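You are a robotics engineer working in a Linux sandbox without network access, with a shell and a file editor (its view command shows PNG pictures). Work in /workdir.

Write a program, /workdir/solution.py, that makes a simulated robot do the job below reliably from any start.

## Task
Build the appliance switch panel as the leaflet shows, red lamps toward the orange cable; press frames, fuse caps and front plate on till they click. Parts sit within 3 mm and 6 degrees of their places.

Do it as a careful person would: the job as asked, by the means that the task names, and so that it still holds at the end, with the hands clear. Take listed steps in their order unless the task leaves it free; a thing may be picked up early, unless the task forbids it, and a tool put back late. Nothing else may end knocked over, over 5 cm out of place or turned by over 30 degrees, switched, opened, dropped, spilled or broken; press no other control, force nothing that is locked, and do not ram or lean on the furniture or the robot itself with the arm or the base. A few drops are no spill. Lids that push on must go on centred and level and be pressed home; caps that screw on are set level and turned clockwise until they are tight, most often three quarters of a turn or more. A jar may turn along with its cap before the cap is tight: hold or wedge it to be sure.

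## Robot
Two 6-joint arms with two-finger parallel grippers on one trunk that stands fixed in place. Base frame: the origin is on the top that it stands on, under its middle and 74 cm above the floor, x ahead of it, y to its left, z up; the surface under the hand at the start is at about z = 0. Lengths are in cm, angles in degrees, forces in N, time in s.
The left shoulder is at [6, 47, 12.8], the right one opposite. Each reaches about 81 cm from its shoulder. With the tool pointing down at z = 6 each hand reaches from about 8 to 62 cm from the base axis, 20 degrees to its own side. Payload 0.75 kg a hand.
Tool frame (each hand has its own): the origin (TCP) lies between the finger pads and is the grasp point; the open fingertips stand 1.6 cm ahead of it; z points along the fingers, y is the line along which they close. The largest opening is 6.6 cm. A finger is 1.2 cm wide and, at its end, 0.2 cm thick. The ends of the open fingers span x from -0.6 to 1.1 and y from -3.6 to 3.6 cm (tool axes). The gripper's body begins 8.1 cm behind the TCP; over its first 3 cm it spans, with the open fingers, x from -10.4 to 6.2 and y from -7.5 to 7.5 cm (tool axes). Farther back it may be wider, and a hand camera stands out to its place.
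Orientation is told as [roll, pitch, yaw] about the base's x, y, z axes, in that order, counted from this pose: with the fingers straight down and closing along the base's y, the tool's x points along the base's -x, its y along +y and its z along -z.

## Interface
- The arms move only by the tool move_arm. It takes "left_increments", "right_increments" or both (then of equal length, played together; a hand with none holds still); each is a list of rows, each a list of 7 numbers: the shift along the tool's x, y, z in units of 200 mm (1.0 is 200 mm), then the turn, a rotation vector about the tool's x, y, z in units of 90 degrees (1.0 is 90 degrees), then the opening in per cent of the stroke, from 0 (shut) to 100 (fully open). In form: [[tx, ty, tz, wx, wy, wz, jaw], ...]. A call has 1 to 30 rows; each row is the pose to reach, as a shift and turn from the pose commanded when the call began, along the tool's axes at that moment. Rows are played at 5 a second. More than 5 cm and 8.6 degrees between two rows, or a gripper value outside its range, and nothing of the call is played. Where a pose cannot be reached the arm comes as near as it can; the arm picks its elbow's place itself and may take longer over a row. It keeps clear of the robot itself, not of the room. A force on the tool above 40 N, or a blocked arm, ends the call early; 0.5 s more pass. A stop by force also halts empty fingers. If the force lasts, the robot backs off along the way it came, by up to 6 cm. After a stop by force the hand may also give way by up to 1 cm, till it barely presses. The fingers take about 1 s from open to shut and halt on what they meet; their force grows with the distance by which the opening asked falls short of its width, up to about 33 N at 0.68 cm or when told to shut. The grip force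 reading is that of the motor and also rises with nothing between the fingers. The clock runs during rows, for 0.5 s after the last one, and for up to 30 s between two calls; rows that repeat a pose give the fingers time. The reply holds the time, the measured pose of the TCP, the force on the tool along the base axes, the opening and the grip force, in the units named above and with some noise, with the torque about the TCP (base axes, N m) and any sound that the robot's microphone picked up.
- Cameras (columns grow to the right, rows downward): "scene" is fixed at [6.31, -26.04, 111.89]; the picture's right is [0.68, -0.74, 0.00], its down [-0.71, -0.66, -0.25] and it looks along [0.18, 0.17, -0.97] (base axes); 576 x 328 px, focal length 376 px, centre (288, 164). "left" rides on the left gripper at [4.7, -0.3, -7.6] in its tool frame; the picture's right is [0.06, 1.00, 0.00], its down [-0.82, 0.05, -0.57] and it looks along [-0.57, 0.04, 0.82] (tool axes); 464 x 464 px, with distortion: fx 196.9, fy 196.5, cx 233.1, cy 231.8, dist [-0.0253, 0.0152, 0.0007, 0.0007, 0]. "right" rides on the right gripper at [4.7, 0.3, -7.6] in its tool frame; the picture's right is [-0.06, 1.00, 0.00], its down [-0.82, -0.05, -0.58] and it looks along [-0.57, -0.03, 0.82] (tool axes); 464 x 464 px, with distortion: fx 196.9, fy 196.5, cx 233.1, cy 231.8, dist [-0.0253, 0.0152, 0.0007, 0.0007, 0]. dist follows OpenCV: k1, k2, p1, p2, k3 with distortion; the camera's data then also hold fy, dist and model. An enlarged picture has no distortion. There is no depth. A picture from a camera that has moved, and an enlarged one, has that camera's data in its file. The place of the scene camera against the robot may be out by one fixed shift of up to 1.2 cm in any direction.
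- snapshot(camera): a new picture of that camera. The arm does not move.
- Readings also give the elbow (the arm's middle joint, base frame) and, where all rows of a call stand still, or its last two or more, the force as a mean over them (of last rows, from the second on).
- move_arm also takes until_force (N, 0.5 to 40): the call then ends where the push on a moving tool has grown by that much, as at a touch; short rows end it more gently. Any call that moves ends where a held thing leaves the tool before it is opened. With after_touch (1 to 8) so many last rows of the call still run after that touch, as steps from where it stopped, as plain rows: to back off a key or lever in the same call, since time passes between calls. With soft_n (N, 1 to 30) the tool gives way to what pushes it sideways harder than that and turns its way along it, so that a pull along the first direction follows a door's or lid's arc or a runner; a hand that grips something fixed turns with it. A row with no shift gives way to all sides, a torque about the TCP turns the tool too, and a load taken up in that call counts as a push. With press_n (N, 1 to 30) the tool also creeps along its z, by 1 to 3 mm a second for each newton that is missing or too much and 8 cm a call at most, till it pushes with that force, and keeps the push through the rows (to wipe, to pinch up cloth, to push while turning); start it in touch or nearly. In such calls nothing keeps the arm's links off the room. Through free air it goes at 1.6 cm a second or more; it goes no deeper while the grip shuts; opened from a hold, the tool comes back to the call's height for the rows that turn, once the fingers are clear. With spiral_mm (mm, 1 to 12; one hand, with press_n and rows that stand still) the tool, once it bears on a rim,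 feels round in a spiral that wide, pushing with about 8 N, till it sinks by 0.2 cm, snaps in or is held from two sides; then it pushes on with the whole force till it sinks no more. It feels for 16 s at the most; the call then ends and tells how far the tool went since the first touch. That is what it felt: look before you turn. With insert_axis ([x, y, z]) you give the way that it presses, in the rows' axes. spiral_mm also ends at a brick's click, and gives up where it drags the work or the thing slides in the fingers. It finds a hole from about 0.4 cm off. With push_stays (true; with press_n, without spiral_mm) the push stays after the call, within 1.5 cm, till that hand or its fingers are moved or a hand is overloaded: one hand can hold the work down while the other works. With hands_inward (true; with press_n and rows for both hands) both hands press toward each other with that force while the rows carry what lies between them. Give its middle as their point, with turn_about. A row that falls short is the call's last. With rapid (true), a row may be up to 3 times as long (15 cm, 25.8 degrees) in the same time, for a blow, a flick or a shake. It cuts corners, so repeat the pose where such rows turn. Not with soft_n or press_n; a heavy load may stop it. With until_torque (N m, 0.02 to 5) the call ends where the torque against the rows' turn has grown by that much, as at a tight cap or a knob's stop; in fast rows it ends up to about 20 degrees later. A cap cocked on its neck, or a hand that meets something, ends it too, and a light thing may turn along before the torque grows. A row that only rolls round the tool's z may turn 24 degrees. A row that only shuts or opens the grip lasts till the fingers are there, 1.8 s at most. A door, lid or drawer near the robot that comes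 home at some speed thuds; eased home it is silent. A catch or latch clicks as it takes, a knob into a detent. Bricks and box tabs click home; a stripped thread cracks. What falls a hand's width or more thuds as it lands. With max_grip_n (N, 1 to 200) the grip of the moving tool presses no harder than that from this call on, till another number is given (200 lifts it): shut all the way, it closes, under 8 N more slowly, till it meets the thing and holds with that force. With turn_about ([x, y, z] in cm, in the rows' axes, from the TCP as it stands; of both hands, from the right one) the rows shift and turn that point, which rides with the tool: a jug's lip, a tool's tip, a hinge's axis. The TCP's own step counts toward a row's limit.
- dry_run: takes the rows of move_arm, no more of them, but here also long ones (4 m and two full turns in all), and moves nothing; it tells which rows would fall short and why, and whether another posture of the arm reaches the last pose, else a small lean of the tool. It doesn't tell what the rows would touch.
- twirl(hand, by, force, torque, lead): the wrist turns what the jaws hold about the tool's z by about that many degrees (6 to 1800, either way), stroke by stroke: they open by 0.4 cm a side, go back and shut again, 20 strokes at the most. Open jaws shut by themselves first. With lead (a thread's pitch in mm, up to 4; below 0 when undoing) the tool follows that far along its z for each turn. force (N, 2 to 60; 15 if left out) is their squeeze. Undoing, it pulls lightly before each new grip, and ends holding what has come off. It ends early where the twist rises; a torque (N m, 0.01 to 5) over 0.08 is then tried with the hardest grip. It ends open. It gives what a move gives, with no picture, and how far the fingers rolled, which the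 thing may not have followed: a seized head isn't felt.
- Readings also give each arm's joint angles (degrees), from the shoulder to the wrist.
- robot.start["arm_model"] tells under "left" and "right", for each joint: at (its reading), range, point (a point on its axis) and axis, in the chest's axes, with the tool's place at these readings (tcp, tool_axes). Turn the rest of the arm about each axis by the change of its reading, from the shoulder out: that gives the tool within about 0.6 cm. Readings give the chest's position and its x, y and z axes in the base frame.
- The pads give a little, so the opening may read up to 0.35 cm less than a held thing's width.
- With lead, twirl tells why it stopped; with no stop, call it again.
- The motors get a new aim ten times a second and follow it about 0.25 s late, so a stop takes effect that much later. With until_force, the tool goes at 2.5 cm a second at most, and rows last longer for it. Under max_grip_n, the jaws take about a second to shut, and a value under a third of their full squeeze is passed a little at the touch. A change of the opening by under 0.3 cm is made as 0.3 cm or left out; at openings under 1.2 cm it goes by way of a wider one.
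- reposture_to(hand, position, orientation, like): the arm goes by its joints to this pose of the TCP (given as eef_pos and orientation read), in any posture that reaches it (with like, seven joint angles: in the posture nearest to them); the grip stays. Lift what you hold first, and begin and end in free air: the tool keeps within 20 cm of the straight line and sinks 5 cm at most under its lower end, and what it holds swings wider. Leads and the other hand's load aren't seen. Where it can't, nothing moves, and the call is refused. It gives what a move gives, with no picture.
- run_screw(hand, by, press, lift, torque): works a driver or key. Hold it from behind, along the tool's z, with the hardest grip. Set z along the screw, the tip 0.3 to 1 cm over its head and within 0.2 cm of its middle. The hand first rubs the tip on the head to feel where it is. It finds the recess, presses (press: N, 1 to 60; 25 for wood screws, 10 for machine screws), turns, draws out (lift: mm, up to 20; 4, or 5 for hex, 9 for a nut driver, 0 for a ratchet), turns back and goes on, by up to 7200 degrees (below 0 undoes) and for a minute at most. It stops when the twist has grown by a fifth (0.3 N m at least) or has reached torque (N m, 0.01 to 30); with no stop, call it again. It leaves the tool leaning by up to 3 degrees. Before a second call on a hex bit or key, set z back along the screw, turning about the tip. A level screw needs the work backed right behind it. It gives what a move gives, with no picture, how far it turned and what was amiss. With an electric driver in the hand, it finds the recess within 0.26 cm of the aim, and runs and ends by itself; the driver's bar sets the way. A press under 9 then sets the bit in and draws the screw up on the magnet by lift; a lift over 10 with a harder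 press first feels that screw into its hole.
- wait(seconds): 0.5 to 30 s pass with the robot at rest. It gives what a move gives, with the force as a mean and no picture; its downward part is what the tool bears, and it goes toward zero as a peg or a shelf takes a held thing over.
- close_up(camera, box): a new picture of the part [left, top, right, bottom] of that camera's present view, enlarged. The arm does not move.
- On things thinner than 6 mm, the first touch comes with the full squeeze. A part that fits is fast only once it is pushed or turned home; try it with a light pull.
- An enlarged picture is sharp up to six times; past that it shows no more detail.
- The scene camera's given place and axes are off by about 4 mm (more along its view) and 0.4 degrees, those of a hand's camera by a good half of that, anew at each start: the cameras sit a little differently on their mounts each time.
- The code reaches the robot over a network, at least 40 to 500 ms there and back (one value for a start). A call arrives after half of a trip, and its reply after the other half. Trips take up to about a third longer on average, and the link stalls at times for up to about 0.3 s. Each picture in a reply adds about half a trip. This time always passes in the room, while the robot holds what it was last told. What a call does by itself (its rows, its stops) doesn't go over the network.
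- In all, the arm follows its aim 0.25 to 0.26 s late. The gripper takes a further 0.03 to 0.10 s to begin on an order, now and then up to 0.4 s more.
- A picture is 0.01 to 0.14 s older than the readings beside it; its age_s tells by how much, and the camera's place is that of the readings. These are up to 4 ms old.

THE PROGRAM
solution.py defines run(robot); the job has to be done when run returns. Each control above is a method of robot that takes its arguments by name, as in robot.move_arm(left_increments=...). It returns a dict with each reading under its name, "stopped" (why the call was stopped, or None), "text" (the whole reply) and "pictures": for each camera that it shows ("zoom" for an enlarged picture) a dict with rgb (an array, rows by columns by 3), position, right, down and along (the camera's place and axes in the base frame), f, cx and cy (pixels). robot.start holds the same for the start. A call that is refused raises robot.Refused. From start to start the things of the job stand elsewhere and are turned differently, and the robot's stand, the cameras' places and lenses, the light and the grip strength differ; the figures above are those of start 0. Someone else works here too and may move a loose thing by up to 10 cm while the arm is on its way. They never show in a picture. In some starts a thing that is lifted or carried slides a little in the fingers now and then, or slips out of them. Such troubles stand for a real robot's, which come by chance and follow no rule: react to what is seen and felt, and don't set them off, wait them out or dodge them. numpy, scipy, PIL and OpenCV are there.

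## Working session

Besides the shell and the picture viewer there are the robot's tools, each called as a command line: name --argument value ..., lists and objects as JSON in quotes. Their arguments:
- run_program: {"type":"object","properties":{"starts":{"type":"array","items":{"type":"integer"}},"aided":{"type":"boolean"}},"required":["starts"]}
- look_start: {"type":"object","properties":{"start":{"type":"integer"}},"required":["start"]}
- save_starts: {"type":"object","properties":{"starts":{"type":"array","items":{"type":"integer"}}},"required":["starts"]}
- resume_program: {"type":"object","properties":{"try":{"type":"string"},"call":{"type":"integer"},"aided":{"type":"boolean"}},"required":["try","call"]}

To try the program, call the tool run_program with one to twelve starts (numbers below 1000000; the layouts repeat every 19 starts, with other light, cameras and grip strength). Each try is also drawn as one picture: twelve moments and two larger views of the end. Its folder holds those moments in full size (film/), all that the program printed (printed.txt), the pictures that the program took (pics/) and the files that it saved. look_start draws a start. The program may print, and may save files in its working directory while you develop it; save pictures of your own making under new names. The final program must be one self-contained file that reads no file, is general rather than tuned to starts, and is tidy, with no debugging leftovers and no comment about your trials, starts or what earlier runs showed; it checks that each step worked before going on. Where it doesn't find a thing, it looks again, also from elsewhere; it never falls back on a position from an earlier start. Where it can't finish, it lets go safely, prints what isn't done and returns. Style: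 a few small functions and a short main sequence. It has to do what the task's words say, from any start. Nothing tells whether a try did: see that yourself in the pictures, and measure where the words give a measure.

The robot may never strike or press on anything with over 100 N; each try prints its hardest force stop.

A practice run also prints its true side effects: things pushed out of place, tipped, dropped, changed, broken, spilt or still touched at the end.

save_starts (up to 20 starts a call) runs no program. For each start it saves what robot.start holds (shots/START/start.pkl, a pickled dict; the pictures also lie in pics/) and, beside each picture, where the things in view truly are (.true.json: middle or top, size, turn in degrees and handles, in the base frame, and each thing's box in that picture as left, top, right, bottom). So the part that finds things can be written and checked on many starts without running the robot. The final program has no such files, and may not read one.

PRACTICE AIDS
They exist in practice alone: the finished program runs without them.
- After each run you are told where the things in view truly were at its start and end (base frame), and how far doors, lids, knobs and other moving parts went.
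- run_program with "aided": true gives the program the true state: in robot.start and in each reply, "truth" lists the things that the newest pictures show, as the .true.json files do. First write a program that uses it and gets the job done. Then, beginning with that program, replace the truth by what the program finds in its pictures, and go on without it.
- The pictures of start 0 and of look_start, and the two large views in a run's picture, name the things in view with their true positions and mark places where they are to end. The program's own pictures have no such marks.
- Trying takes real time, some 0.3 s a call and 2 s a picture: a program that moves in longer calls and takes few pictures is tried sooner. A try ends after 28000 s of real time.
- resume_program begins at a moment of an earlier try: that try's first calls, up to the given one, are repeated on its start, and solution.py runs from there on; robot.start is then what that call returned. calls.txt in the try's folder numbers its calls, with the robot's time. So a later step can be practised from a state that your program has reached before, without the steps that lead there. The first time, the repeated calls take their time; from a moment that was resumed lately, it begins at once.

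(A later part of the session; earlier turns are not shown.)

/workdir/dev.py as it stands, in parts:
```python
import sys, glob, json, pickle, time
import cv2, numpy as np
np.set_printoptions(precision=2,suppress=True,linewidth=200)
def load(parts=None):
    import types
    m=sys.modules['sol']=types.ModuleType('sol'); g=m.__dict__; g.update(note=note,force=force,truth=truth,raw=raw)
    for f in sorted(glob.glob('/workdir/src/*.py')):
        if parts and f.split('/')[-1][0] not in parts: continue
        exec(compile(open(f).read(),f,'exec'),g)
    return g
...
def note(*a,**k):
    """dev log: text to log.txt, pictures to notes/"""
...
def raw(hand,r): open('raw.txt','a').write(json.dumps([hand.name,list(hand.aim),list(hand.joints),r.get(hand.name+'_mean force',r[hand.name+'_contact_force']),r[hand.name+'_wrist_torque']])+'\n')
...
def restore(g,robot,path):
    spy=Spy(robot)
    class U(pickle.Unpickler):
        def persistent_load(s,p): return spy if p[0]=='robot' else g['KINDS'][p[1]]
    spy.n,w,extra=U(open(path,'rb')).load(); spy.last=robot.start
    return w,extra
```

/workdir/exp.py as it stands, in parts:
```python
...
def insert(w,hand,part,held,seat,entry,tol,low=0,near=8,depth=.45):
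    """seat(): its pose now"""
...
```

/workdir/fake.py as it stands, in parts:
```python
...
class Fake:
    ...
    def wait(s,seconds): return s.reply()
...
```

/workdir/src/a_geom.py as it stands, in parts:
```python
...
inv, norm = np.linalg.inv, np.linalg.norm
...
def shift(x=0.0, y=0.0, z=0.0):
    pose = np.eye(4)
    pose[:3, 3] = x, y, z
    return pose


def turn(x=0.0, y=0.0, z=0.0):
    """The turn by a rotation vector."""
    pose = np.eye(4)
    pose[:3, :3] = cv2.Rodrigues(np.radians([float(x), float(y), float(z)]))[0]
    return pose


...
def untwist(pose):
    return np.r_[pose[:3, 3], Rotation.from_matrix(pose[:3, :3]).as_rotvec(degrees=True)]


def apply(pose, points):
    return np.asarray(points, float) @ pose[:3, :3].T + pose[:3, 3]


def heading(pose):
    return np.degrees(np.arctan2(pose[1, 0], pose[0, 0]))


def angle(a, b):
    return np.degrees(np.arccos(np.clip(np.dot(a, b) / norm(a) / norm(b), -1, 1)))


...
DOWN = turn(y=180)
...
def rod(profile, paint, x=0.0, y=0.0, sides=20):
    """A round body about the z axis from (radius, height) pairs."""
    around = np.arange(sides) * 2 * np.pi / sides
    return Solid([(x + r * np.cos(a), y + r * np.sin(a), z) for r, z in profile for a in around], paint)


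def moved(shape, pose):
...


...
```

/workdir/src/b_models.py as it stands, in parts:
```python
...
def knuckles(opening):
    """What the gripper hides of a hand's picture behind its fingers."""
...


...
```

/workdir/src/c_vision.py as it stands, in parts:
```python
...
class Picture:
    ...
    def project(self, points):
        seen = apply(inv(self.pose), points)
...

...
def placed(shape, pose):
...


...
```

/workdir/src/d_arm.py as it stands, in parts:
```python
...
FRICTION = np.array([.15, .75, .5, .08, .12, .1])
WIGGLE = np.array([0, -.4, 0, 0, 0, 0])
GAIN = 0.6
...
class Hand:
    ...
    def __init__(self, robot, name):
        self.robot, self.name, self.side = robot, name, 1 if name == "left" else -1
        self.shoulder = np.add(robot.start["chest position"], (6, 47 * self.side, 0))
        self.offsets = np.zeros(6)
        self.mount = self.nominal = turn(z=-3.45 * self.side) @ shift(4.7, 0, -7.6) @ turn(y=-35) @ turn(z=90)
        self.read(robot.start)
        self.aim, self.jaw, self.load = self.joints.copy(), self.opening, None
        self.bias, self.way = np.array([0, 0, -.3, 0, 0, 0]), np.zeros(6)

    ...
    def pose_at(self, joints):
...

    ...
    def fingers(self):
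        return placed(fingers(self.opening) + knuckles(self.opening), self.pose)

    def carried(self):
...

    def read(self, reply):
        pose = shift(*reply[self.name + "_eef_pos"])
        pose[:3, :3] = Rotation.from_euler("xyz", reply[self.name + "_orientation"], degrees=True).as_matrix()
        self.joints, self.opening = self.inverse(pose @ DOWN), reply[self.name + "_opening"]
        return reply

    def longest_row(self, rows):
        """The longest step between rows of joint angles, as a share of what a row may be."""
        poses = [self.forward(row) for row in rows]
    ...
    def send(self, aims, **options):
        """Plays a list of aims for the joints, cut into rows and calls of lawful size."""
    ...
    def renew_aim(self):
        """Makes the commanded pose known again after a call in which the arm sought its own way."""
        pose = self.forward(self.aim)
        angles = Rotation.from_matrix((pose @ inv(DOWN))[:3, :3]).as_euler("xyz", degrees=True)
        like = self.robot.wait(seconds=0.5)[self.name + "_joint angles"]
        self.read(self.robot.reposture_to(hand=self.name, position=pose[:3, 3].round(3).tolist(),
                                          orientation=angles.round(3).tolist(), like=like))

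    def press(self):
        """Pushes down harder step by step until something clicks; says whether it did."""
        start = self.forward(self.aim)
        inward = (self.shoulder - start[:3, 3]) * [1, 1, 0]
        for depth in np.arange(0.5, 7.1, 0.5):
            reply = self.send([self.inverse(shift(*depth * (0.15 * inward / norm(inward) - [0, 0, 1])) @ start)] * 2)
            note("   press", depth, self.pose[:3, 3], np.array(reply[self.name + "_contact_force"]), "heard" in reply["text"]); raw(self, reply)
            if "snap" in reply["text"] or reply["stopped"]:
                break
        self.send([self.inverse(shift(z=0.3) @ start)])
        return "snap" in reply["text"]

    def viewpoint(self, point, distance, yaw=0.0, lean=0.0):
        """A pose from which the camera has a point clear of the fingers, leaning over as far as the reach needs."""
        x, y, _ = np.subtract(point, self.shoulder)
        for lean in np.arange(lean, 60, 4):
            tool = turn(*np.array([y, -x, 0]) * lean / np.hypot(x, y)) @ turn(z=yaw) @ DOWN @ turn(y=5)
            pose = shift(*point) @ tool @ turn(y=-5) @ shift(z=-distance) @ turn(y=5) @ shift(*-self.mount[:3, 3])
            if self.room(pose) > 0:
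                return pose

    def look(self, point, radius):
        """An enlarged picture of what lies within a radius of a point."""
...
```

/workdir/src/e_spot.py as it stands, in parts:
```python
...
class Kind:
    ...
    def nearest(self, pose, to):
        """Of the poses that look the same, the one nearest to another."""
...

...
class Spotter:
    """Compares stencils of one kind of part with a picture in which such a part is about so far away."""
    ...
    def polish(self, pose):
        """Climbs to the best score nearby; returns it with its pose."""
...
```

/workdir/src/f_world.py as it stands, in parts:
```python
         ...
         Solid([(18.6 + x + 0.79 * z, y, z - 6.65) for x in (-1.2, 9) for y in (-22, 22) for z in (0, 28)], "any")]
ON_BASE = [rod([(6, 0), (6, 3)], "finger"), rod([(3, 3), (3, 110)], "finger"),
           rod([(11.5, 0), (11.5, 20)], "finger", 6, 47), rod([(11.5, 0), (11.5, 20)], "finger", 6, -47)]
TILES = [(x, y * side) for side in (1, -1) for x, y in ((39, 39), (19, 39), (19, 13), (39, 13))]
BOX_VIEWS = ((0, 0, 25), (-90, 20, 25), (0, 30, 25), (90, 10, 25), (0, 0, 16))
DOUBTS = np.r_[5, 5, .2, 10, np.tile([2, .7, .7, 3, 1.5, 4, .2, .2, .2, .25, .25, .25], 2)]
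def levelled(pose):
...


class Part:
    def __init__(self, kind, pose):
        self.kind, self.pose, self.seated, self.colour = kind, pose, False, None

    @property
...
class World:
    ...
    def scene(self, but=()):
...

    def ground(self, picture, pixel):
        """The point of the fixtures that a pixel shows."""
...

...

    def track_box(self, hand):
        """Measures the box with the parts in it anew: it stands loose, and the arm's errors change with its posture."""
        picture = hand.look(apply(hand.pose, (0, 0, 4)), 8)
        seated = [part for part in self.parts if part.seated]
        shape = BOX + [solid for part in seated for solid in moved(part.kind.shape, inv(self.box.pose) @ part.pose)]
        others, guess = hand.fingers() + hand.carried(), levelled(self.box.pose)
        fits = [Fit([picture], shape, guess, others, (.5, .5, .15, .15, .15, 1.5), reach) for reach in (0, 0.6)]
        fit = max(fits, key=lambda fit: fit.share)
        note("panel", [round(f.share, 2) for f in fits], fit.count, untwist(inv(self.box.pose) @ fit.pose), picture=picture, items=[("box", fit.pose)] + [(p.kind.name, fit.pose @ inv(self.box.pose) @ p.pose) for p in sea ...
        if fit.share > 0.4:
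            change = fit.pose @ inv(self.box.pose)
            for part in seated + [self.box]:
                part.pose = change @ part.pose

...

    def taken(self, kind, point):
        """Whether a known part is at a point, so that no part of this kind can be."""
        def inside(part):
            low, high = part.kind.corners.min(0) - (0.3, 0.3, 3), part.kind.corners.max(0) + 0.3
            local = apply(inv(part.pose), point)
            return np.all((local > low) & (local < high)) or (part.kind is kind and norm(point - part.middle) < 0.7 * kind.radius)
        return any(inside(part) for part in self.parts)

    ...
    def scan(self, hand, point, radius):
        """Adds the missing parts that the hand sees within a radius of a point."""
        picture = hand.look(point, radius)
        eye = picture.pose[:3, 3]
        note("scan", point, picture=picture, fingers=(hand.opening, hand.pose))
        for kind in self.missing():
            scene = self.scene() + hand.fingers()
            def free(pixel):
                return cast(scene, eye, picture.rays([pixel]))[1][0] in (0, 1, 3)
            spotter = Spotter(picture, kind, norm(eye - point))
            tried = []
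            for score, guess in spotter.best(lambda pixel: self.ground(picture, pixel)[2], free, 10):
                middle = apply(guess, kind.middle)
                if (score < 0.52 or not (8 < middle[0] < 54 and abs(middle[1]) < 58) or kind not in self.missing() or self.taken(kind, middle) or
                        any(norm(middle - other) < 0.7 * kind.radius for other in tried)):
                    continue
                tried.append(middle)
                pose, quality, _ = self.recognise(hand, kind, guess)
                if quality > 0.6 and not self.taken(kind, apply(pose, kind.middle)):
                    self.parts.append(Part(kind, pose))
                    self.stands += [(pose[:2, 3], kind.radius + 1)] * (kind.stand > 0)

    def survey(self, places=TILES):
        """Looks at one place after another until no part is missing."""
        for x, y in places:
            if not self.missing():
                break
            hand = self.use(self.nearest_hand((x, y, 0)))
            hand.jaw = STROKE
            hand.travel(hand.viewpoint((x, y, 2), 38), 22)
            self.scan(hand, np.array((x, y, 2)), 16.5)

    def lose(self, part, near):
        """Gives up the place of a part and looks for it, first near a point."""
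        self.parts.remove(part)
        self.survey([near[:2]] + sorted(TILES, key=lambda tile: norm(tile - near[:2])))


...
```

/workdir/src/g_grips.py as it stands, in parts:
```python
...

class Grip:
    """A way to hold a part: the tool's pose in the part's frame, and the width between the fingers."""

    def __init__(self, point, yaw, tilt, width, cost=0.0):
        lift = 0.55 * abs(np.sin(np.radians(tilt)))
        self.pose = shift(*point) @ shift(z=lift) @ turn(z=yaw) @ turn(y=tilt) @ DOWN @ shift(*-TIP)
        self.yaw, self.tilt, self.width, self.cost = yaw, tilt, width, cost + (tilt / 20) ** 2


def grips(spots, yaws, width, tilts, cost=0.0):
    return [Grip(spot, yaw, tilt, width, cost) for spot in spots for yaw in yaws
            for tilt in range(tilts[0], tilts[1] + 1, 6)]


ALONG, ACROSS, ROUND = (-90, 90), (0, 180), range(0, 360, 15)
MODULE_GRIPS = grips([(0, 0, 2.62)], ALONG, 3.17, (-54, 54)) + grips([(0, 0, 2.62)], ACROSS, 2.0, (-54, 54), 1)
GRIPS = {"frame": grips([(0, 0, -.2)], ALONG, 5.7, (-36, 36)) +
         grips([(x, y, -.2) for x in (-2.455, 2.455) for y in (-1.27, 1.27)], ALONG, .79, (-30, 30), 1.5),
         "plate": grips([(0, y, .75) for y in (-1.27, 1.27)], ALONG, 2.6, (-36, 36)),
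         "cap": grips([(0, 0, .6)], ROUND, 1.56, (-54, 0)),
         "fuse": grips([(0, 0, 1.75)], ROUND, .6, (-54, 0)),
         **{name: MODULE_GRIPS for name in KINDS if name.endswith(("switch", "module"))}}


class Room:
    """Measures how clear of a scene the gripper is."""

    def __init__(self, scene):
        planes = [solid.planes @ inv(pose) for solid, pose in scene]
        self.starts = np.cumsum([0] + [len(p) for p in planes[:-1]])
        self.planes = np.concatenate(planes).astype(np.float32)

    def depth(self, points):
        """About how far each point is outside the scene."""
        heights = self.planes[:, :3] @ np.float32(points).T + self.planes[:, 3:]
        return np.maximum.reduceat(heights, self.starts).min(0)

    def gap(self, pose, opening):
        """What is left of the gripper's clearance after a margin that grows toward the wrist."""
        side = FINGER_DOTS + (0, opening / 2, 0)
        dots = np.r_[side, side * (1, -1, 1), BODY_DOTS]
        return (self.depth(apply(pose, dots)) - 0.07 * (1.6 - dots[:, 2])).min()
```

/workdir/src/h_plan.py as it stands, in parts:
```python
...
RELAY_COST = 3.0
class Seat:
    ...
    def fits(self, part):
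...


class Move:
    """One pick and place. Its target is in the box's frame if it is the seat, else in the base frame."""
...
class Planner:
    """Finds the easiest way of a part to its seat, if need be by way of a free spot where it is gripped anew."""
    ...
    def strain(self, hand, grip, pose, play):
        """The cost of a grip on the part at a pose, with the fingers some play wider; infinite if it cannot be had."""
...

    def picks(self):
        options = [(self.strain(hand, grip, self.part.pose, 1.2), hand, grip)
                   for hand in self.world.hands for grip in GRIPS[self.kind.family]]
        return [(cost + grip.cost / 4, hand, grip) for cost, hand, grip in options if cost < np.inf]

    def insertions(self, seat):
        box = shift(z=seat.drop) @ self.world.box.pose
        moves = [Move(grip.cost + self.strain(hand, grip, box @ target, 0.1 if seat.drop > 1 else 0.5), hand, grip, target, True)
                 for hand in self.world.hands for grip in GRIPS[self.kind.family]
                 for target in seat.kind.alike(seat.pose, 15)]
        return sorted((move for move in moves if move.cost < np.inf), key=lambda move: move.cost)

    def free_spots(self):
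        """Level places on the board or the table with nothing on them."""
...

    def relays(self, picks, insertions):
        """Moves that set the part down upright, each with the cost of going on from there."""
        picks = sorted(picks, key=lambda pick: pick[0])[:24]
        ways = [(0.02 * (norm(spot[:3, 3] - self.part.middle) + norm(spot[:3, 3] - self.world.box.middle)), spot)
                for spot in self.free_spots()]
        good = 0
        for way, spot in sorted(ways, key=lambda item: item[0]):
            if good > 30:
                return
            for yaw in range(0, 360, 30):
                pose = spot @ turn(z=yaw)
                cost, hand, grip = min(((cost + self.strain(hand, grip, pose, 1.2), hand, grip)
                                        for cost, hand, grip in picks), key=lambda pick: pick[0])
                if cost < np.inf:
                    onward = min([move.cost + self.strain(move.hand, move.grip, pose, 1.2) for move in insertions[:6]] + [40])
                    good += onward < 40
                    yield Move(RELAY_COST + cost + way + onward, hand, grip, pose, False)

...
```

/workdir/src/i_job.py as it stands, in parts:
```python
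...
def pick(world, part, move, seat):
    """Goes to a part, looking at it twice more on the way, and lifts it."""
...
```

```bash
cd /workdir; grep -h -o "heard: [^/]*" runs/02[56]*/log.txt | sort | uniq -c; grep -h -o "hand): [^;/]*" runs/02[56]*/log.txt | sed 's/[0-9.]\+/N/g' | sort | uniq -c; python3 - <<'E'
import re
def sub(path,old,new):
    s=open(path).read(); assert s.count(old)==1,(path,old,s.count(old)); open(path,'w').write(s.replace(old,new))
def between(path,a,b,new):
    s=open(path).read(); i=s.index(a); j=s.index(b,i) if b else len(s); open(path,'w').write(s[:i]+new+s[j:])
D='src/d_arm.py'
sub(D,'WIGGLE =','STIFFNESS = np.array([3.4, 5, 4.5, 1.5, 1.6, .5])\nWIGGLE =')
sub(D,'''        self.read(robot.start)
        self.aim, self.jaw, self.load = self.joints.copy(), self.opening, None
''','''        self.clicked, self.load = False, None
        self.read(robot.start)
        self.aim, self.jaw = self.joints.copy(), self.opening
''')
sub(D,'placed(fingers(self.opening) + knuckles(self.opening), self.pose)','placed(fingers(self.opening - 0.1) + knuckles(self.opening), self.pose)')
sub(D,'''reply[self.name + "_opening"]
        return reply
''','''reply[self.name + "_opening"]
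        for sound in re.findall("snap|pop", " ".join(re.findall("heard:.*", reply["text"]))):
            self.clicked = sound == "snap"
        return reply
''')
sub(D,'like = self.robot.wait(seconds=0.5)[','like = self.read(self.robot.wait(seconds=0.5))[')
between(D,'    def press(self):','    def viewpoint','''    def press(self, point):
        """Pushes straight down with a point of the tool, harder step by step, until something clicks."""
        rest, height = self.joints + self.bias, apply(self.pose, point)[2]
        levers = [height - apply(self.pose_at(self.joints + 0.01 * axis), point)[2] for axis in np.eye(6)]
        for newtons in range(6, 43, 3):
            lead = newtons * np.degrees(levers) / STIFFNESS
            reply = self.send([rest + lead + np.clip(2 * lead, -FRICTION, FRICTION)] * 2)
            note("   press", newtons, apply(self.pose, point), np.array(reply[self.name + "_contact_force"]), "heard" in reply["text"]); raw(self, reply)
            if self.clicked or reply["stopped"]:
                break
        self.send([rest])

''')
sub('src/a_geom.py','import cv2\n','import re\n\nimport cv2\n')
F='src/f_world.py'
sub(F,'''ON_BASE = [rod([(6, 0), (6, 3)], "finger"), rod([(3, 3), (3, 110)], "finger"),
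           rod([(11.5, 0), (11.5, 20)], "finger", 6, 47), rod([(11.5, 0), (11.5, 20)], "finger", 6, -47)]
''','''ON_BASE = [rod([(radius, 0), (radius, height)], "finger", x, y) for x, y, radius, height in
           ((0, 0, 6, 3), (0, 0, 3, 110), (6, 47, 11.3, 3), (6, 47, 8, 18), (6, -47, 11.3, 3), (6, -47, 8, 18))]
''')
sub(F,'BOX_VIEWS =','FRINGE = [(x, y * side) for side in (1, -1) for x, y in ((29, 26), (10, 24), (30, 58), (47, 26), (26, 2))]\nBOX_VIEWS =')
sub(F,'''        self.kind, self.pose, self.seated, self.colour = kind, pose, False, None
''','''        self.kind, self.pose, self.seated, self.colour, self.tries = kind, pose, False, None, []
''')
between(F,'    def track_box','    def taken','''    def track_box(self, hand, loose=()):
        """Measures the box with the parts in it anew: it stands loose, and the arm's errors change with its posture."""
        seated = [part for part in self.parts if part.seated]
        shape = BOX + [solid for part in seated for solid in moved(part.kind.shape, inv(self.box.pose) @ part.pose)]
        others = hand.fingers() + hand.carried() + [item for part in loose for item in placed(part.kind.shape, part.pose)]
        pictures, guess = [], levelled(self.box.pose)
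        for radius, reach in ((8, 0.6), (16, 1.5)):
            pictures.insert(0, hand.look(apply(hand.pose, (0, 0, 4)), radius))
            near, far = (Fit(pictures, shape, guess, others, (.5, .5, .15, .15, .15, 1.5), r) for r in (0, reach))
            fit = far if far.share > near.share + 0.02 else near
            if fit.share > 0.45 and fit.count > 600:
                break
        note("panel", [round(f.share, 2) for f in (near, far)], fit.count, untwist(inv(self.box.pose) @ fit.pose), picture=pictures[0], items=[("box", fit.pose)] + [(p.kind.name, fit.pose @ inv(self.box.pose) @ p.pose) for p in seated], fingers=(hand.opening, hand.pose))
        if fit.share > 0.35:
            self.move_box(fit.pose)
        return fit.share > 0.35

    def move_box(self, pose):
        change = pose @ inv(self.box.pose)
        for part in [part for part in self.parts if part.seated] + [self.box]:
            part.pose = change @ part.pose

    def recognise(self, hand, kind, guess, but=(), margin=1.0):
        """Looks closely for a part near a guess; returns its pose and how well it agrees with the picture."""
        middle = apply(guess, kind.middle)
        picture = hand.look(middle, 1.3 * kind.radius + margin)
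        spotter = Spotter(picture, kind, norm(middle - picture.pose[:3, 3]))
        near = picture.project(middle), spotter.size * (0.6 + margin / kind.radius)
        options = [(0, guess), spotter.polish(guess)] + spotter.best(
            lambda pixel: self.ground(picture, pixel)[2], lambda pixel: norm(pixel - near[0]) < near[1], 4)[:2]
        others, results = self.scene(but) + hand.fingers(), []
        for _, pose in options:
            upright = kind.period == 1 and pose[2, 2] > 0.9
            spread = (.6, .6, .15, 1, 1, .1) if upright else (.6, .6, .6, 6, 6, 6)
            fit = Fit([picture], kind.shape, pose, others, spread, 0.15 * kind.radius)
            paints = max(spotter.score(fit.pose), (fit.share - 0.1) * kind.large)
            results.append(((paints + fit.share) / 2 - max(0.45 - fit.share, 0), fit.pose, paints, fit.share))
        quality, pose, score, share = max(results, key=lambda result: result[0])
        note("recognise", kind.name, apply(pose, kind.middle), round(angle(pose[:3, 2], (0, 0, 1))), round(heading(pose)), f"{score:.2f} {share:.2f}", picture=picture, guess=guess, found=pose, kind=kind.name, fingers=(hand.opening, hand.pose))
        return kind.nearest(pose, guess), quality, picture

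''')
sub(F,'not (8 < middle[0] < 54 and abs(middle[1]) < 58)','not (0 < middle[0] < 58 and abs(middle[1]) < 68)')
sub(F,'def survey(self, places=TILES):','def survey(self, places=TILES + FRINGE + TILES):')
sub(F,'self.survey([near[:2]] + sorted(TILES, key=lambda tile: norm(tile - near[:2])))','self.survey([near[:2]] + sorted(TILES + FRINGE, key=lambda tile: norm(tile - near[:2])))')

G='src/g_grips.py'
between(G,'class Grip:','class Room','''class Grip:
    """A way to hold a part: the tool's pose in the part's frame, and the width between the fingers."""

    def __init__(self, point, yaw, tilt, width, cost=0.0):
        lift = 0.55 * abs(np.sin(np.radians(tilt)))
        self.pose = shift(*point) @ shift(z=lift) @ turn(z=yaw) @ turn(y=tilt) @ DOWN @ shift(*-TIP)
        self.yaw, self.tilt, self.width, self.cost = yaw, tilt, width, cost


def grips(spots, yaws, width, tilts, cost=0.0):
    return [Grip(spot, yaw, tilt, width, cost + (tilt / 20) ** 2) for spot in spots for yaw in yaws
            for tilt in range(tilts[0], tilts[1] + 1, 6)]


ALONG, ACROSS, ROUND = (-90, 90), (0, 180), range(0, 360, 15)
MODULES = [name for name in KINDS if name.endswith(("switch", "module"))]
MODULE_GRIPS = grips([(0, 0, 2.62)], ALONG, 3.17, (-54, 54)) + grips([(0, 0, 2.62)], ACROSS, 2.0, (-54, 54), 1)
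GRIPS = {"frame": [grip for z, cost in ((-.2, 0), (.15, 3)) for grip in grips([(0, 0, z)], ALONG, 5.7, (-36, 36), cost) +
                   grips([(x, y, z) for x in (-2.455, 2.455) for y in (-1.27, 1.27)], ALONG, .79, (-30, 30), cost + 1.5)],
         "plate": grips([(0, y, .75) for y in (-1.27, 1.27)], ALONG, 2.6, (-36, 36)),
         "cap": grips([(0, 0, .6)], ROUND, 1.56, (-54, 0)),
         "fuse": grips([(0, 0, 1.75)], ROUND, .6, (-54, 0)),
         **dict.fromkeys(MODULES, MODULE_GRIPS)}
BODY_GRIPS = dict.fromkeys(MODULES, [Grip((0, 0, 0.55), yaw, tilt, width) for yaws, width in ((ALONG, 3.95), (ACROSS, 2.16))
                                     for yaw in yaws for tilt in range(-180, 180, 10) if abs(tilt) >= 60])


''')
H='src/h_plan.py'
between(H,'    def picks(self):','    def insertions','''    def picks(self, grips):
        """The grips that can be had where the part lies, with their costs; those that were tried before cost more."""
        options = [(self.strain(hand, grip, self.part.pose, 1.2), hand, grip) for hand in self.world.hands for grip in grips]
        return [(cost + grip.cost / 4 + sum(other is hand and tried.yaw == grip.yaw for other, tried in self.part.tries),
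                 hand, grip) for cost, hand, grip in options if cost < np.inf]

''')
between(H,'    def relays(self',None,'''    def relays(self, picks, rests, onward):
        """Moves that set the part down elsewhere in one of some rests, with the cost of the onward moves from there."""
        picks = sorted(picks, key=lambda pick: pick[0])[:24]
        ways = [(0.02 * (norm(spot[:3, 3] - self.part.middle) + norm(spot[:3, 3] - self.world.box.middle)), spot)
                for spot in self.free_spots()]
        good = 0
        for way, spot in sorted(ways, key=lambda item: item[0]):
            if good > 30 or not picks:
                return
            for pose in [spot @ turn(z=yaw) @ rest for yaw in range(0, 360, 30) for rest in rests]:
                cost, hand, grip = min(((cost + self.strain(hand, grip, pose, 1.2), hand, grip)
                                        for cost, hand, grip in picks), key=lambda pick: pick[0])
                if cost < np.inf:
                    later = min([move.cost + self.strain(move.hand, move.grip, pose, 1.2) for move in onward] + [40])
                    good += later < 40
                    yield Move(RELAY_COST + cost + way + later, hand, grip, pose, False)

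    def best(self, seat):
        family = self.kind.family
        picks, insertions = self.picks(GRIPS[family]), self.insertions(seat)
        if not insertions:
            return None
        costs = {(hand, grip): cost for cost, hand, grip in picks}
        moves = [Move(move.cost + costs[move.hand, move.grip], move.hand, move.grip, move.target, True)
                 for move in insertions if (move.hand, move.grip) in costs]
        if family != "fuse" and min([move.cost for move in moves] + [np.inf]) > insertions[0].cost + RELAY_COST + 1:
            moves += self.relays(picks, UPRIGHT, insertions[:6])
        if not moves and family in BODY_GRIPS:
            slanted = [Move(0, hand, grip, None, False) for hand in self.world.hands for grip in GRIPS[family]
                       if abs(grip.tilt) == 48]
            moves += self.relays(self.picks(BODY_GRIPS[family]), self.kind.rests[1:], slanted)
        return min(moves, key=lambda move: move.cost, default=None)
''')
E
cat > /tmp/t3.py <<'E'
import sys; sys.path.insert(0,'/workdir')
from dev import *
g=load(); globals().update({k:v for k,v in g.items() if k[0]!='_'})
from fake import Fake
import os; os.chdir('/tmp')
for run,k in (('026_start2',3),('026_start10',5),('026_start15',4)):
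    w,_=restore(g,Fake(1),f'/workdir/runs/{run}/s{k}.pkl')
    for p in w.parts: p.tries=[]
    part=[p for p in w.parts if LEAFLET[k].fits(p)][0]
    if '15' in run: part.pose=shift(7,29.6,0)@turn(z=-25)
    print(run,part.middle)
    for _ in range(4):
        t=time.time(); m=Planner(w,part).best(LEAFLET[k])
        print('  ',m and (m.hand.name,m.grip.yaw,m.grip.tilt,m.grip.width,round(m.cost,1),m.target[:3,3],m.target[:3,2],(part.pose@m.grip.pose)[:3,2]),round(time.time()-t,1))
        if not m or m.final: break
        part.pose=m.target
E
python3 /tmp/t3.py
```

```text
      1 heard: pop
     68 heard: snap
     21 heard: snap 
      2 heard: snap, snap
      1 heard: snap, snap 
      1 heard: thud 
     50 hand): it sank and bears again, or is held from two sides
     14 hand): the force on the tool passed its limit at N N (the readings are from after the stop)
      2 hand): the held thing left the tool
026_start2 [14.83 33.61  1.58]
   ('left', -90, -42, 3.17, np.float64(6.9), array([24. , 16. ,  1.2]), array([0., 0., 1.]), array([ 0.6 ,  0.36, -0.71])) 0.6
   ('left', 90, 6, 3.17, np.float64(1.0), array([ 3.  ,  1.27, -1.55]), array([0., 0., 1.]), array([-0.09, -0.05, -0.99])) 0.2
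026_start10 [15.37 30.14  1.29]
   ('left', 90, 110, 3.95, np.float64(4.8), array([24.  , 12.  ,  2.28]), array([0.86, 0.5 , 0.07]), array([-0.34,  0.21, -0.92])) 1.3
   ('left', 90, 30, 3.17, np.float64(5.9), array([13.,  4.,  0.]), array([0., 0., 1.]), array([-0.72, -0.41, -0.56])) 3.0
   ('right', 90, 0, 3.17, np.float64(0.7), array([ 3.  , -3.81, -1.55]), array([0., 0., 1.]), array([ 0.,  0., -1.])) 0.3
026_start15 [ 7.   29.6   1.84]
   ('left', -90, 0, 3.17, np.float64(1.2), array([ 3.  , -1.27, -1.55]), array([0., 0., 1.]), array([-0., -0., -1.])) 0.2
```

```bash
cd /workdir && wc -l src/*.py && cat solution.py dev.py && cat src/a_geom.py src/b_models.py
```

```text
  101 src/a_geom.py
   57 src/b_models.py
  205 src/c_vision.py
  216 src/d_arm.py
  142 src/e_spot.py
  207 src/f_world.py
   54 src/g_grips.py
   99 src/h_plan.py
  191 src/i_job.py
 1272 total
import sys; sys.path.insert(0,'/workdir')
import os; os.environ['OMP_NUM_THREADS']='1'; os.environ['OPENBLAS_NUM_THREADS']='1'
from dev import *
g=load(); globals().update({k:v for k,v in g.items() if k[0]!='_'}); cv2.setNumThreads(1)
import traceback
RESUME=open('/workdir/resume.txt').read().split()
def run(robot):
    try:
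        if RESUME: w,first=restore(g,robot,'/workdir/runs/'+RESUME[0])
        else:
            w,first=World(Spy(robot)),0; w.find_box(); w.calibrate(); w.survey(); note('missing',[k.name for k in w.missing()])
        for k in range(first,len(LEAFLET)):
            save(w,f's{k}',k)
            try: fill(w,LEAFLET[k])
            except Stuck as e:
                note('STUCK',LEAFLET[k].name,e)
                if any(h.load for h in w.hands): raise
        save(w,'end',len(LEAFLET)); w.use(None)
    except Exception:
        note(traceback.format_exc()); print('crash',traceback.format_exc()[-200:])
import sys, glob, json, pickle, time
import cv2, numpy as np
np.set_printoptions(precision=2,suppress=True,linewidth=200)
def load(parts=None):
    import types
    m=sys.modules['sol']=types.ModuleType('sol'); g=m.__dict__; g.update(note=note,force=force,truth=truth,raw=raw)
    for f in sorted(glob.glob('/workdir/src/*.py')):
        if parts and f.split('/')[-1][0] not in parts: continue
        exec(compile(open(f).read(),f,'exec'),g)
    return g
def shot(path):
    j=json.load(open(path[:-4]+'.json')); j['rgb']=cv2.imread(path)[:,:,::-1].copy()
    return j
def campose(j):
    M=np.eye(4); R=np.array([j['right'],j['down'],j['along']]).T
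    u,_,vt=np.linalg.svd(R); M[:3,:3]=u@vt; M[:3,3]=j['position']; return M
def draw(g,pic,items,others=(),scale=1,step=5):
    im=np.ascontiguousarray((pic.rgb[:,:,::-1]*255).astype(np.uint8))
    if scale!=1: im=cv2.resize(im,None,fx=scale,fy=scale,interpolation=cv2.INTER_CUBIC)
    for shape,pose in items:
        e=g['outline'](pic,shape,pose,others,step)
        if not len(e[0]): continue
        px,ac,found,w=g['matches'](pic,pose,e,2)
        for p,f,ww in zip(px,found,w):
            c=(0,255,0) if abs(f)<1.3 and ww>0.1 else (0,0,255)
            cv2.circle(im,tuple(np.rint((p*scale-0.5)*16).astype(int).tolist()),16,c,-1,cv2.LINE_AA,4)
    return im

NOTES=[]
def note(*a,**k):
    """dev log: text to log.txt, pictures to notes/"""
    import os
    txt=' '.join(str(np.round(x,2)) if isinstance(x,(np.ndarray,np.floating,float)) else str(x) for x in a)
    if 'picture' in k:
        p=k.pop('picture'); os.makedirs('notes',exist_ok=True); n=len(os.listdir('notes'))
        k.update(jpg=cv2.imencode('.png',(p.rgb*255+.5).astype(np.uint8))[1],f=p.f,cx=p.centre[0],cy=p.centre[1],pose=p.pose,text=txt)
        pickle.dump(k,open(f'notes/{n:03d}.pkl','wb')); txt+=f' #{n}'
    open('log.txt','a').write(txt+'\n')
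def getnote(g,run,n):
    k=pickle.load(open(f'{run}/notes/{n:03d}.pkl','rb')); k['rgb']=cv2.imdecode(k['jpg'],1)
    return g['Picture'](k,k['pose']),k

def raw(hand,r): open('raw.txt','a').write(json.dumps([hand.name,list(hand.aim),list(hand.joints),r.get(hand.name+'_mean force',r[hand.name+'_contact_force']),r[hand.name+'_wrist_torque']])+'\n')
def force(hand): return np.array(hand.robot.last[hand.name+'_contact_force'])
def truth(hand,point,r=3):
    T=hand.robot.truth or []; out=[]
    for t in T:
        at=t.get('centre',t.get('middle',t.get('top')))
        if at is not None and np.linalg.norm(np.array(at)-point)<r: out.append((t["name"][:11],at,t.get("yaw"),t.get("tilt")))
    return out
class Spy:
    """dev: counts calls and keeps the last reply"""
    def __init__(s,robot,n=0): s.robot=robot; s.n=n; s.start=robot.start; s.Refused=robot.Refused; s.last=None; s.truth=None
    def __getattr__(s,name):
        f=getattr(s.robot,name)
        def call(**k):
            r=f(**k); s.n+=1; s.truth=r.get('truth',s.truth)
            if name!='close_up':
                s.last=r
                if r.get('stopped') or 'heard' in r['text'] or 'press_n' in k: note(f'  [{s.n}]',name,'spiral' if 'press_n' in k else '',r['time'],'|',' / '.join(l for l in r['text'].split('\n') if not l.startswith(('left_','right_','chest','time','left joints','right joints')))[:260])
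            return r
        return call
class _P(pickle.Pickler):
    def persistent_id(s,o):
        if isinstance(o,Spy): return ('robot',)
        if type(o).__name__=='Kind': return ('kind',o.name)
def save(w,name,extra=None):
    spy=w.hands[0].robot
    _P(open(name+'.pkl','wb')).dump((spy.n,w,extra)); note('saved',name,'at call',spy.n,'t',spy.last and spy.last['time'],'cpu',round(time.process_time()))
def restore(g,robot,path):
    spy=Spy(robot)
    class U(pickle.Unpickler):
        def persistent_load(s,p): return spy if p[0]=='robot' else g['KINDS'][p[1]]
    spy.n,w,extra=U(open(path,'rb')).load(); spy.last=robot.start
    return w,extra
import re

import cv2
import numpy as np
from scipy.ndimage import distance_transform_edt
from scipy.optimize import least_squares
from scipy.spatial import ConvexHull
from scipy.spatial.transform import Rotation

inv, norm = np.linalg.inv, np.linalg.norm


# ---------------------------------------------------------------- poses (4 x 4, cm and degrees)

def shift(x=0.0, y=0.0, z=0.0):
    pose = np.eye(4)
    pose[:3, 3] = x, y, z
    return pose


def turn(x=0.0, y=0.0, z=0.0):
    """The turn by a rotation vector."""
    pose = np.eye(4)
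    pose[:3, :3] = cv2.Rodrigues(np.radians([float(x), float(y), float(z)]))[0]
    return pose


def twist(v):
    """The pose for six numbers: a shift, then a rotation vector."""
    return shift(*v[:3]) @ turn(*v[3:])


def untwist(pose):
    return np.r_[pose[:3, 3], Rotation.from_matrix(pose[:3, :3]).as_rotvec(degrees=True)]


def apply(pose, points):
    return np.asarray(points, float) @ pose[:3, :3].T + pose[:3, 3]


def heading(pose):
    return np.degrees(np.arctan2(pose[1, 0], pose[0, 0]))


def angle(a, b):
    return np.degrees(np.arccos(np.clip(np.dot(a, b) / norm(a) / norm(b), -1, 1)))


def wrap(degrees, period=360):
    return (degrees + period / 2) % period - period / 2


DOWN = turn(y=180)


class Mishap(Exception):
    """A try went wrong and may be made again."""


class Stuck(Exception):
    """A step cannot be done."""


# ---------------------------------------------------------------- shapes made of convex solids

class Solid:
    """A convex body with its faces, its edges and the brightness that it may show."""

    def __init__(self, points, paint):
        self.points, self.paint = np.array(points, float), paint
        hull = ConvexHull(self.points)
        faces = hull.equations
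        self.planes = faces[np.unique(faces.round(4) + 0.0, axis=0, return_index=True)[1]]
        edges = {tuple(sorted(np.delete(corners, k)))
                 for face, corners, around in zip(faces, hull.simplices, hull.neighbors)
                 for k in range(3) if face[:3] @ faces[around[k], :3] < 0.9999}
        self.edges = self.points[np.array(sorted(edges))]


def block(x, y, z, paint):
    """A cuboid; a single number is a width about zero, a pair is a span."""
    spans = [(-s / 2, s / 2) if np.isscalar(s) else s for s in (x, y, z)]
    return Solid([(a, b, c) for a in spans[0] for b in spans[1] for c in spans[2]], paint)


def rod(profile, paint, x=0.0, y=0.0, sides=20):
    """A round body about the z axis from (radius, height) pairs."""
    around = np.arange(sides) * 2 * np.pi / sides
    return Solid([(x + r * np.cos(a), y + r * np.sin(a), z) for r, z in profile for a in around], paint)


def moved(shape, pose):
    return [Solid(apply(pose, solid.points), solid.paint) for solid in shape]


def grid(length, width, z, xs, ys, paint):
    """A flat sheet with a window at each pair of the spans xs and ys."""
    x_cuts = [-length / 2, *np.ravel(xs), length / 2]
    y_cuts = [-width / 2, *np.ravel(ys), width / 2]
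    return ([block(span, width, z, paint) for span in zip(x_cuts[::2], x_cuts[1::2])] +
            [block(row, span, z, paint) for row in xs for span in zip(y_cuts[::2], y_cuts[1::2])])
# ---------------------------------------------------------------- the parts

# darkest and brightest shade, log of red and of blue over green, and how far the hue may stray
PAINTS = dict(any=(.15, .75, 0, 0, 1), white=(.75, .95, 0, 0, .07), black=(.002, .2, .03, 0, .13),
              grey=(.35, .62, -.03, .06, .07), steel=(.25, .8, -.01, .04, .08), brass=(.25, .9, .17, -.5, .1),
              brown=(.1, .24, .27, -.22, .08), wood=(.3, .7, .15, -.27, .08), yellow=(.35, .8, .18, -1.1, .12),
              red=(.15, .5, 1.5, -.15, .25), green=(.12, .55, -.65, -.48, .12), blue=(.12, .55, -.45, .65, .12),
              orange=(.15, .6, .7, -.7, .15), dark=(.002, .18, 0, 0, 3), finger=(0, .1, 0, 0, .2))
SLOTS = (3.81, 1.27, -1.27, -3.81)


def windows(width):
    return [(y - width / 2, y + width / 2) for y in SLOTS[::-1]]


def module(paint, top):
    return [block(3.95, 2.16, (0, 2.15), "black"), block(5, 2.47, (2.15, 2.42), "white"),
            block(3.17, 2, (2.42, top), paint)]


def switch(paint):
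    rocker = [(x, y, z) for y in (-.88, .88) for x, z in ((-1.58, 3.4), (.7, 3.4), (-1.58, 3.48), (.7, 3.63))]
    return module(paint, 3.48) + [block((.87, 1.41), 1.22, (3.48, 3.68), "red"), Solid(rocker, paint)]


BOX = ([block((-9.48, 11.47), 20.96, (-5.45, -3.7), "brown"), block(13.8, 10.8, (-3.7, -3.19), "white")] +
       grid(14.62, 14.61, (-3.7, 0), [(-6.9, 6.9)], [(-5.4, 5.4)], "white") +
       [rod([(.245, 0), (.245, .62), (.12, .92)], "brass", x, y, 12) for x in (-3, 3) for y in (-6.05, 6.05)] +
       [block((9, 10.4), .9, (-3.7, -1.5), "orange")])
CABLE = (9.7, 0, -1.7)
FRAME = grid(5.7, 11.5, (0, .6), [(-2.06, 2.06)], windows(2.32), "grey") + [
    block(x, sorted((end * y0, end * y1)), (0, .6), "grey") for end in (-1, 1)
    for x, y0, y1 in ((5.7, 6.37, 6.7), ((-2.85, -.31), 5.75, 6.37), ((.31, 2.85), 5.75, 6.37))]
HOLDER = module("white", 3.63) + [rod([(.53, 3.63), (.53, 4.08)], "brass"), rod([(.37, 4), (.37, 4.085)], "black")]
FERRULE = [(.26, 0), (.3, .05), (.3, .51)]
FUSE = [rod(FERRULE, "steel", sides=16), rod([(.29, .51), (.29, 2.03)], "dark", sides=16),
        rod([(r, 2.54 - z) for r, z in FERRULE], "steel", sides=16)]
RACKED_FUSE = [rod([(.39, 1.19), (.39, 1.2)], "dark"), rod([(.29, 1.2), (.29, 2.03)], "dark"), FUSE[2]]
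CAP = [rod([(.78, 0), (.78, 1.7)], "black")]
PLATE = (grid(14.6, 14.6, (1, 1.3), [(-4.7, -1.3), (1.3, 4.7)], windows(2.2), "steel") +
         grid(14.6, 14.6, (0, 1), [(-7.1, 7.1)], [(-7.1, 7.1)], "steel"))


def fingers(opening):
    """The front part of both fingers in the tool's frame."""
    return [Solid([(x, side * (opening / 2 + y), z) for x, y, z in
                   [(x, y, 1.6) for x in (-.256, .819) for y in (0, .02)] +
                   [(x, y, -2.5) for x in (-1.674, 1.62) for y in (.427, 1.871)]], "finger") for side in (-1, 1)]


def knuckles(opening):
    """What the gripper hides of a hand's picture behind its fingers."""
    return [Solid([(x, side * (opening / 2 + y), z) for low, inner, z in ((-1.67, .43, -2.5), (-2.9, .77, -6))
                   for x in (low, 1.7) for y in (inner, 9)], "finger") for side in (-1, 1)]


TIP = np.array([0.27, 0, 1.6])
```

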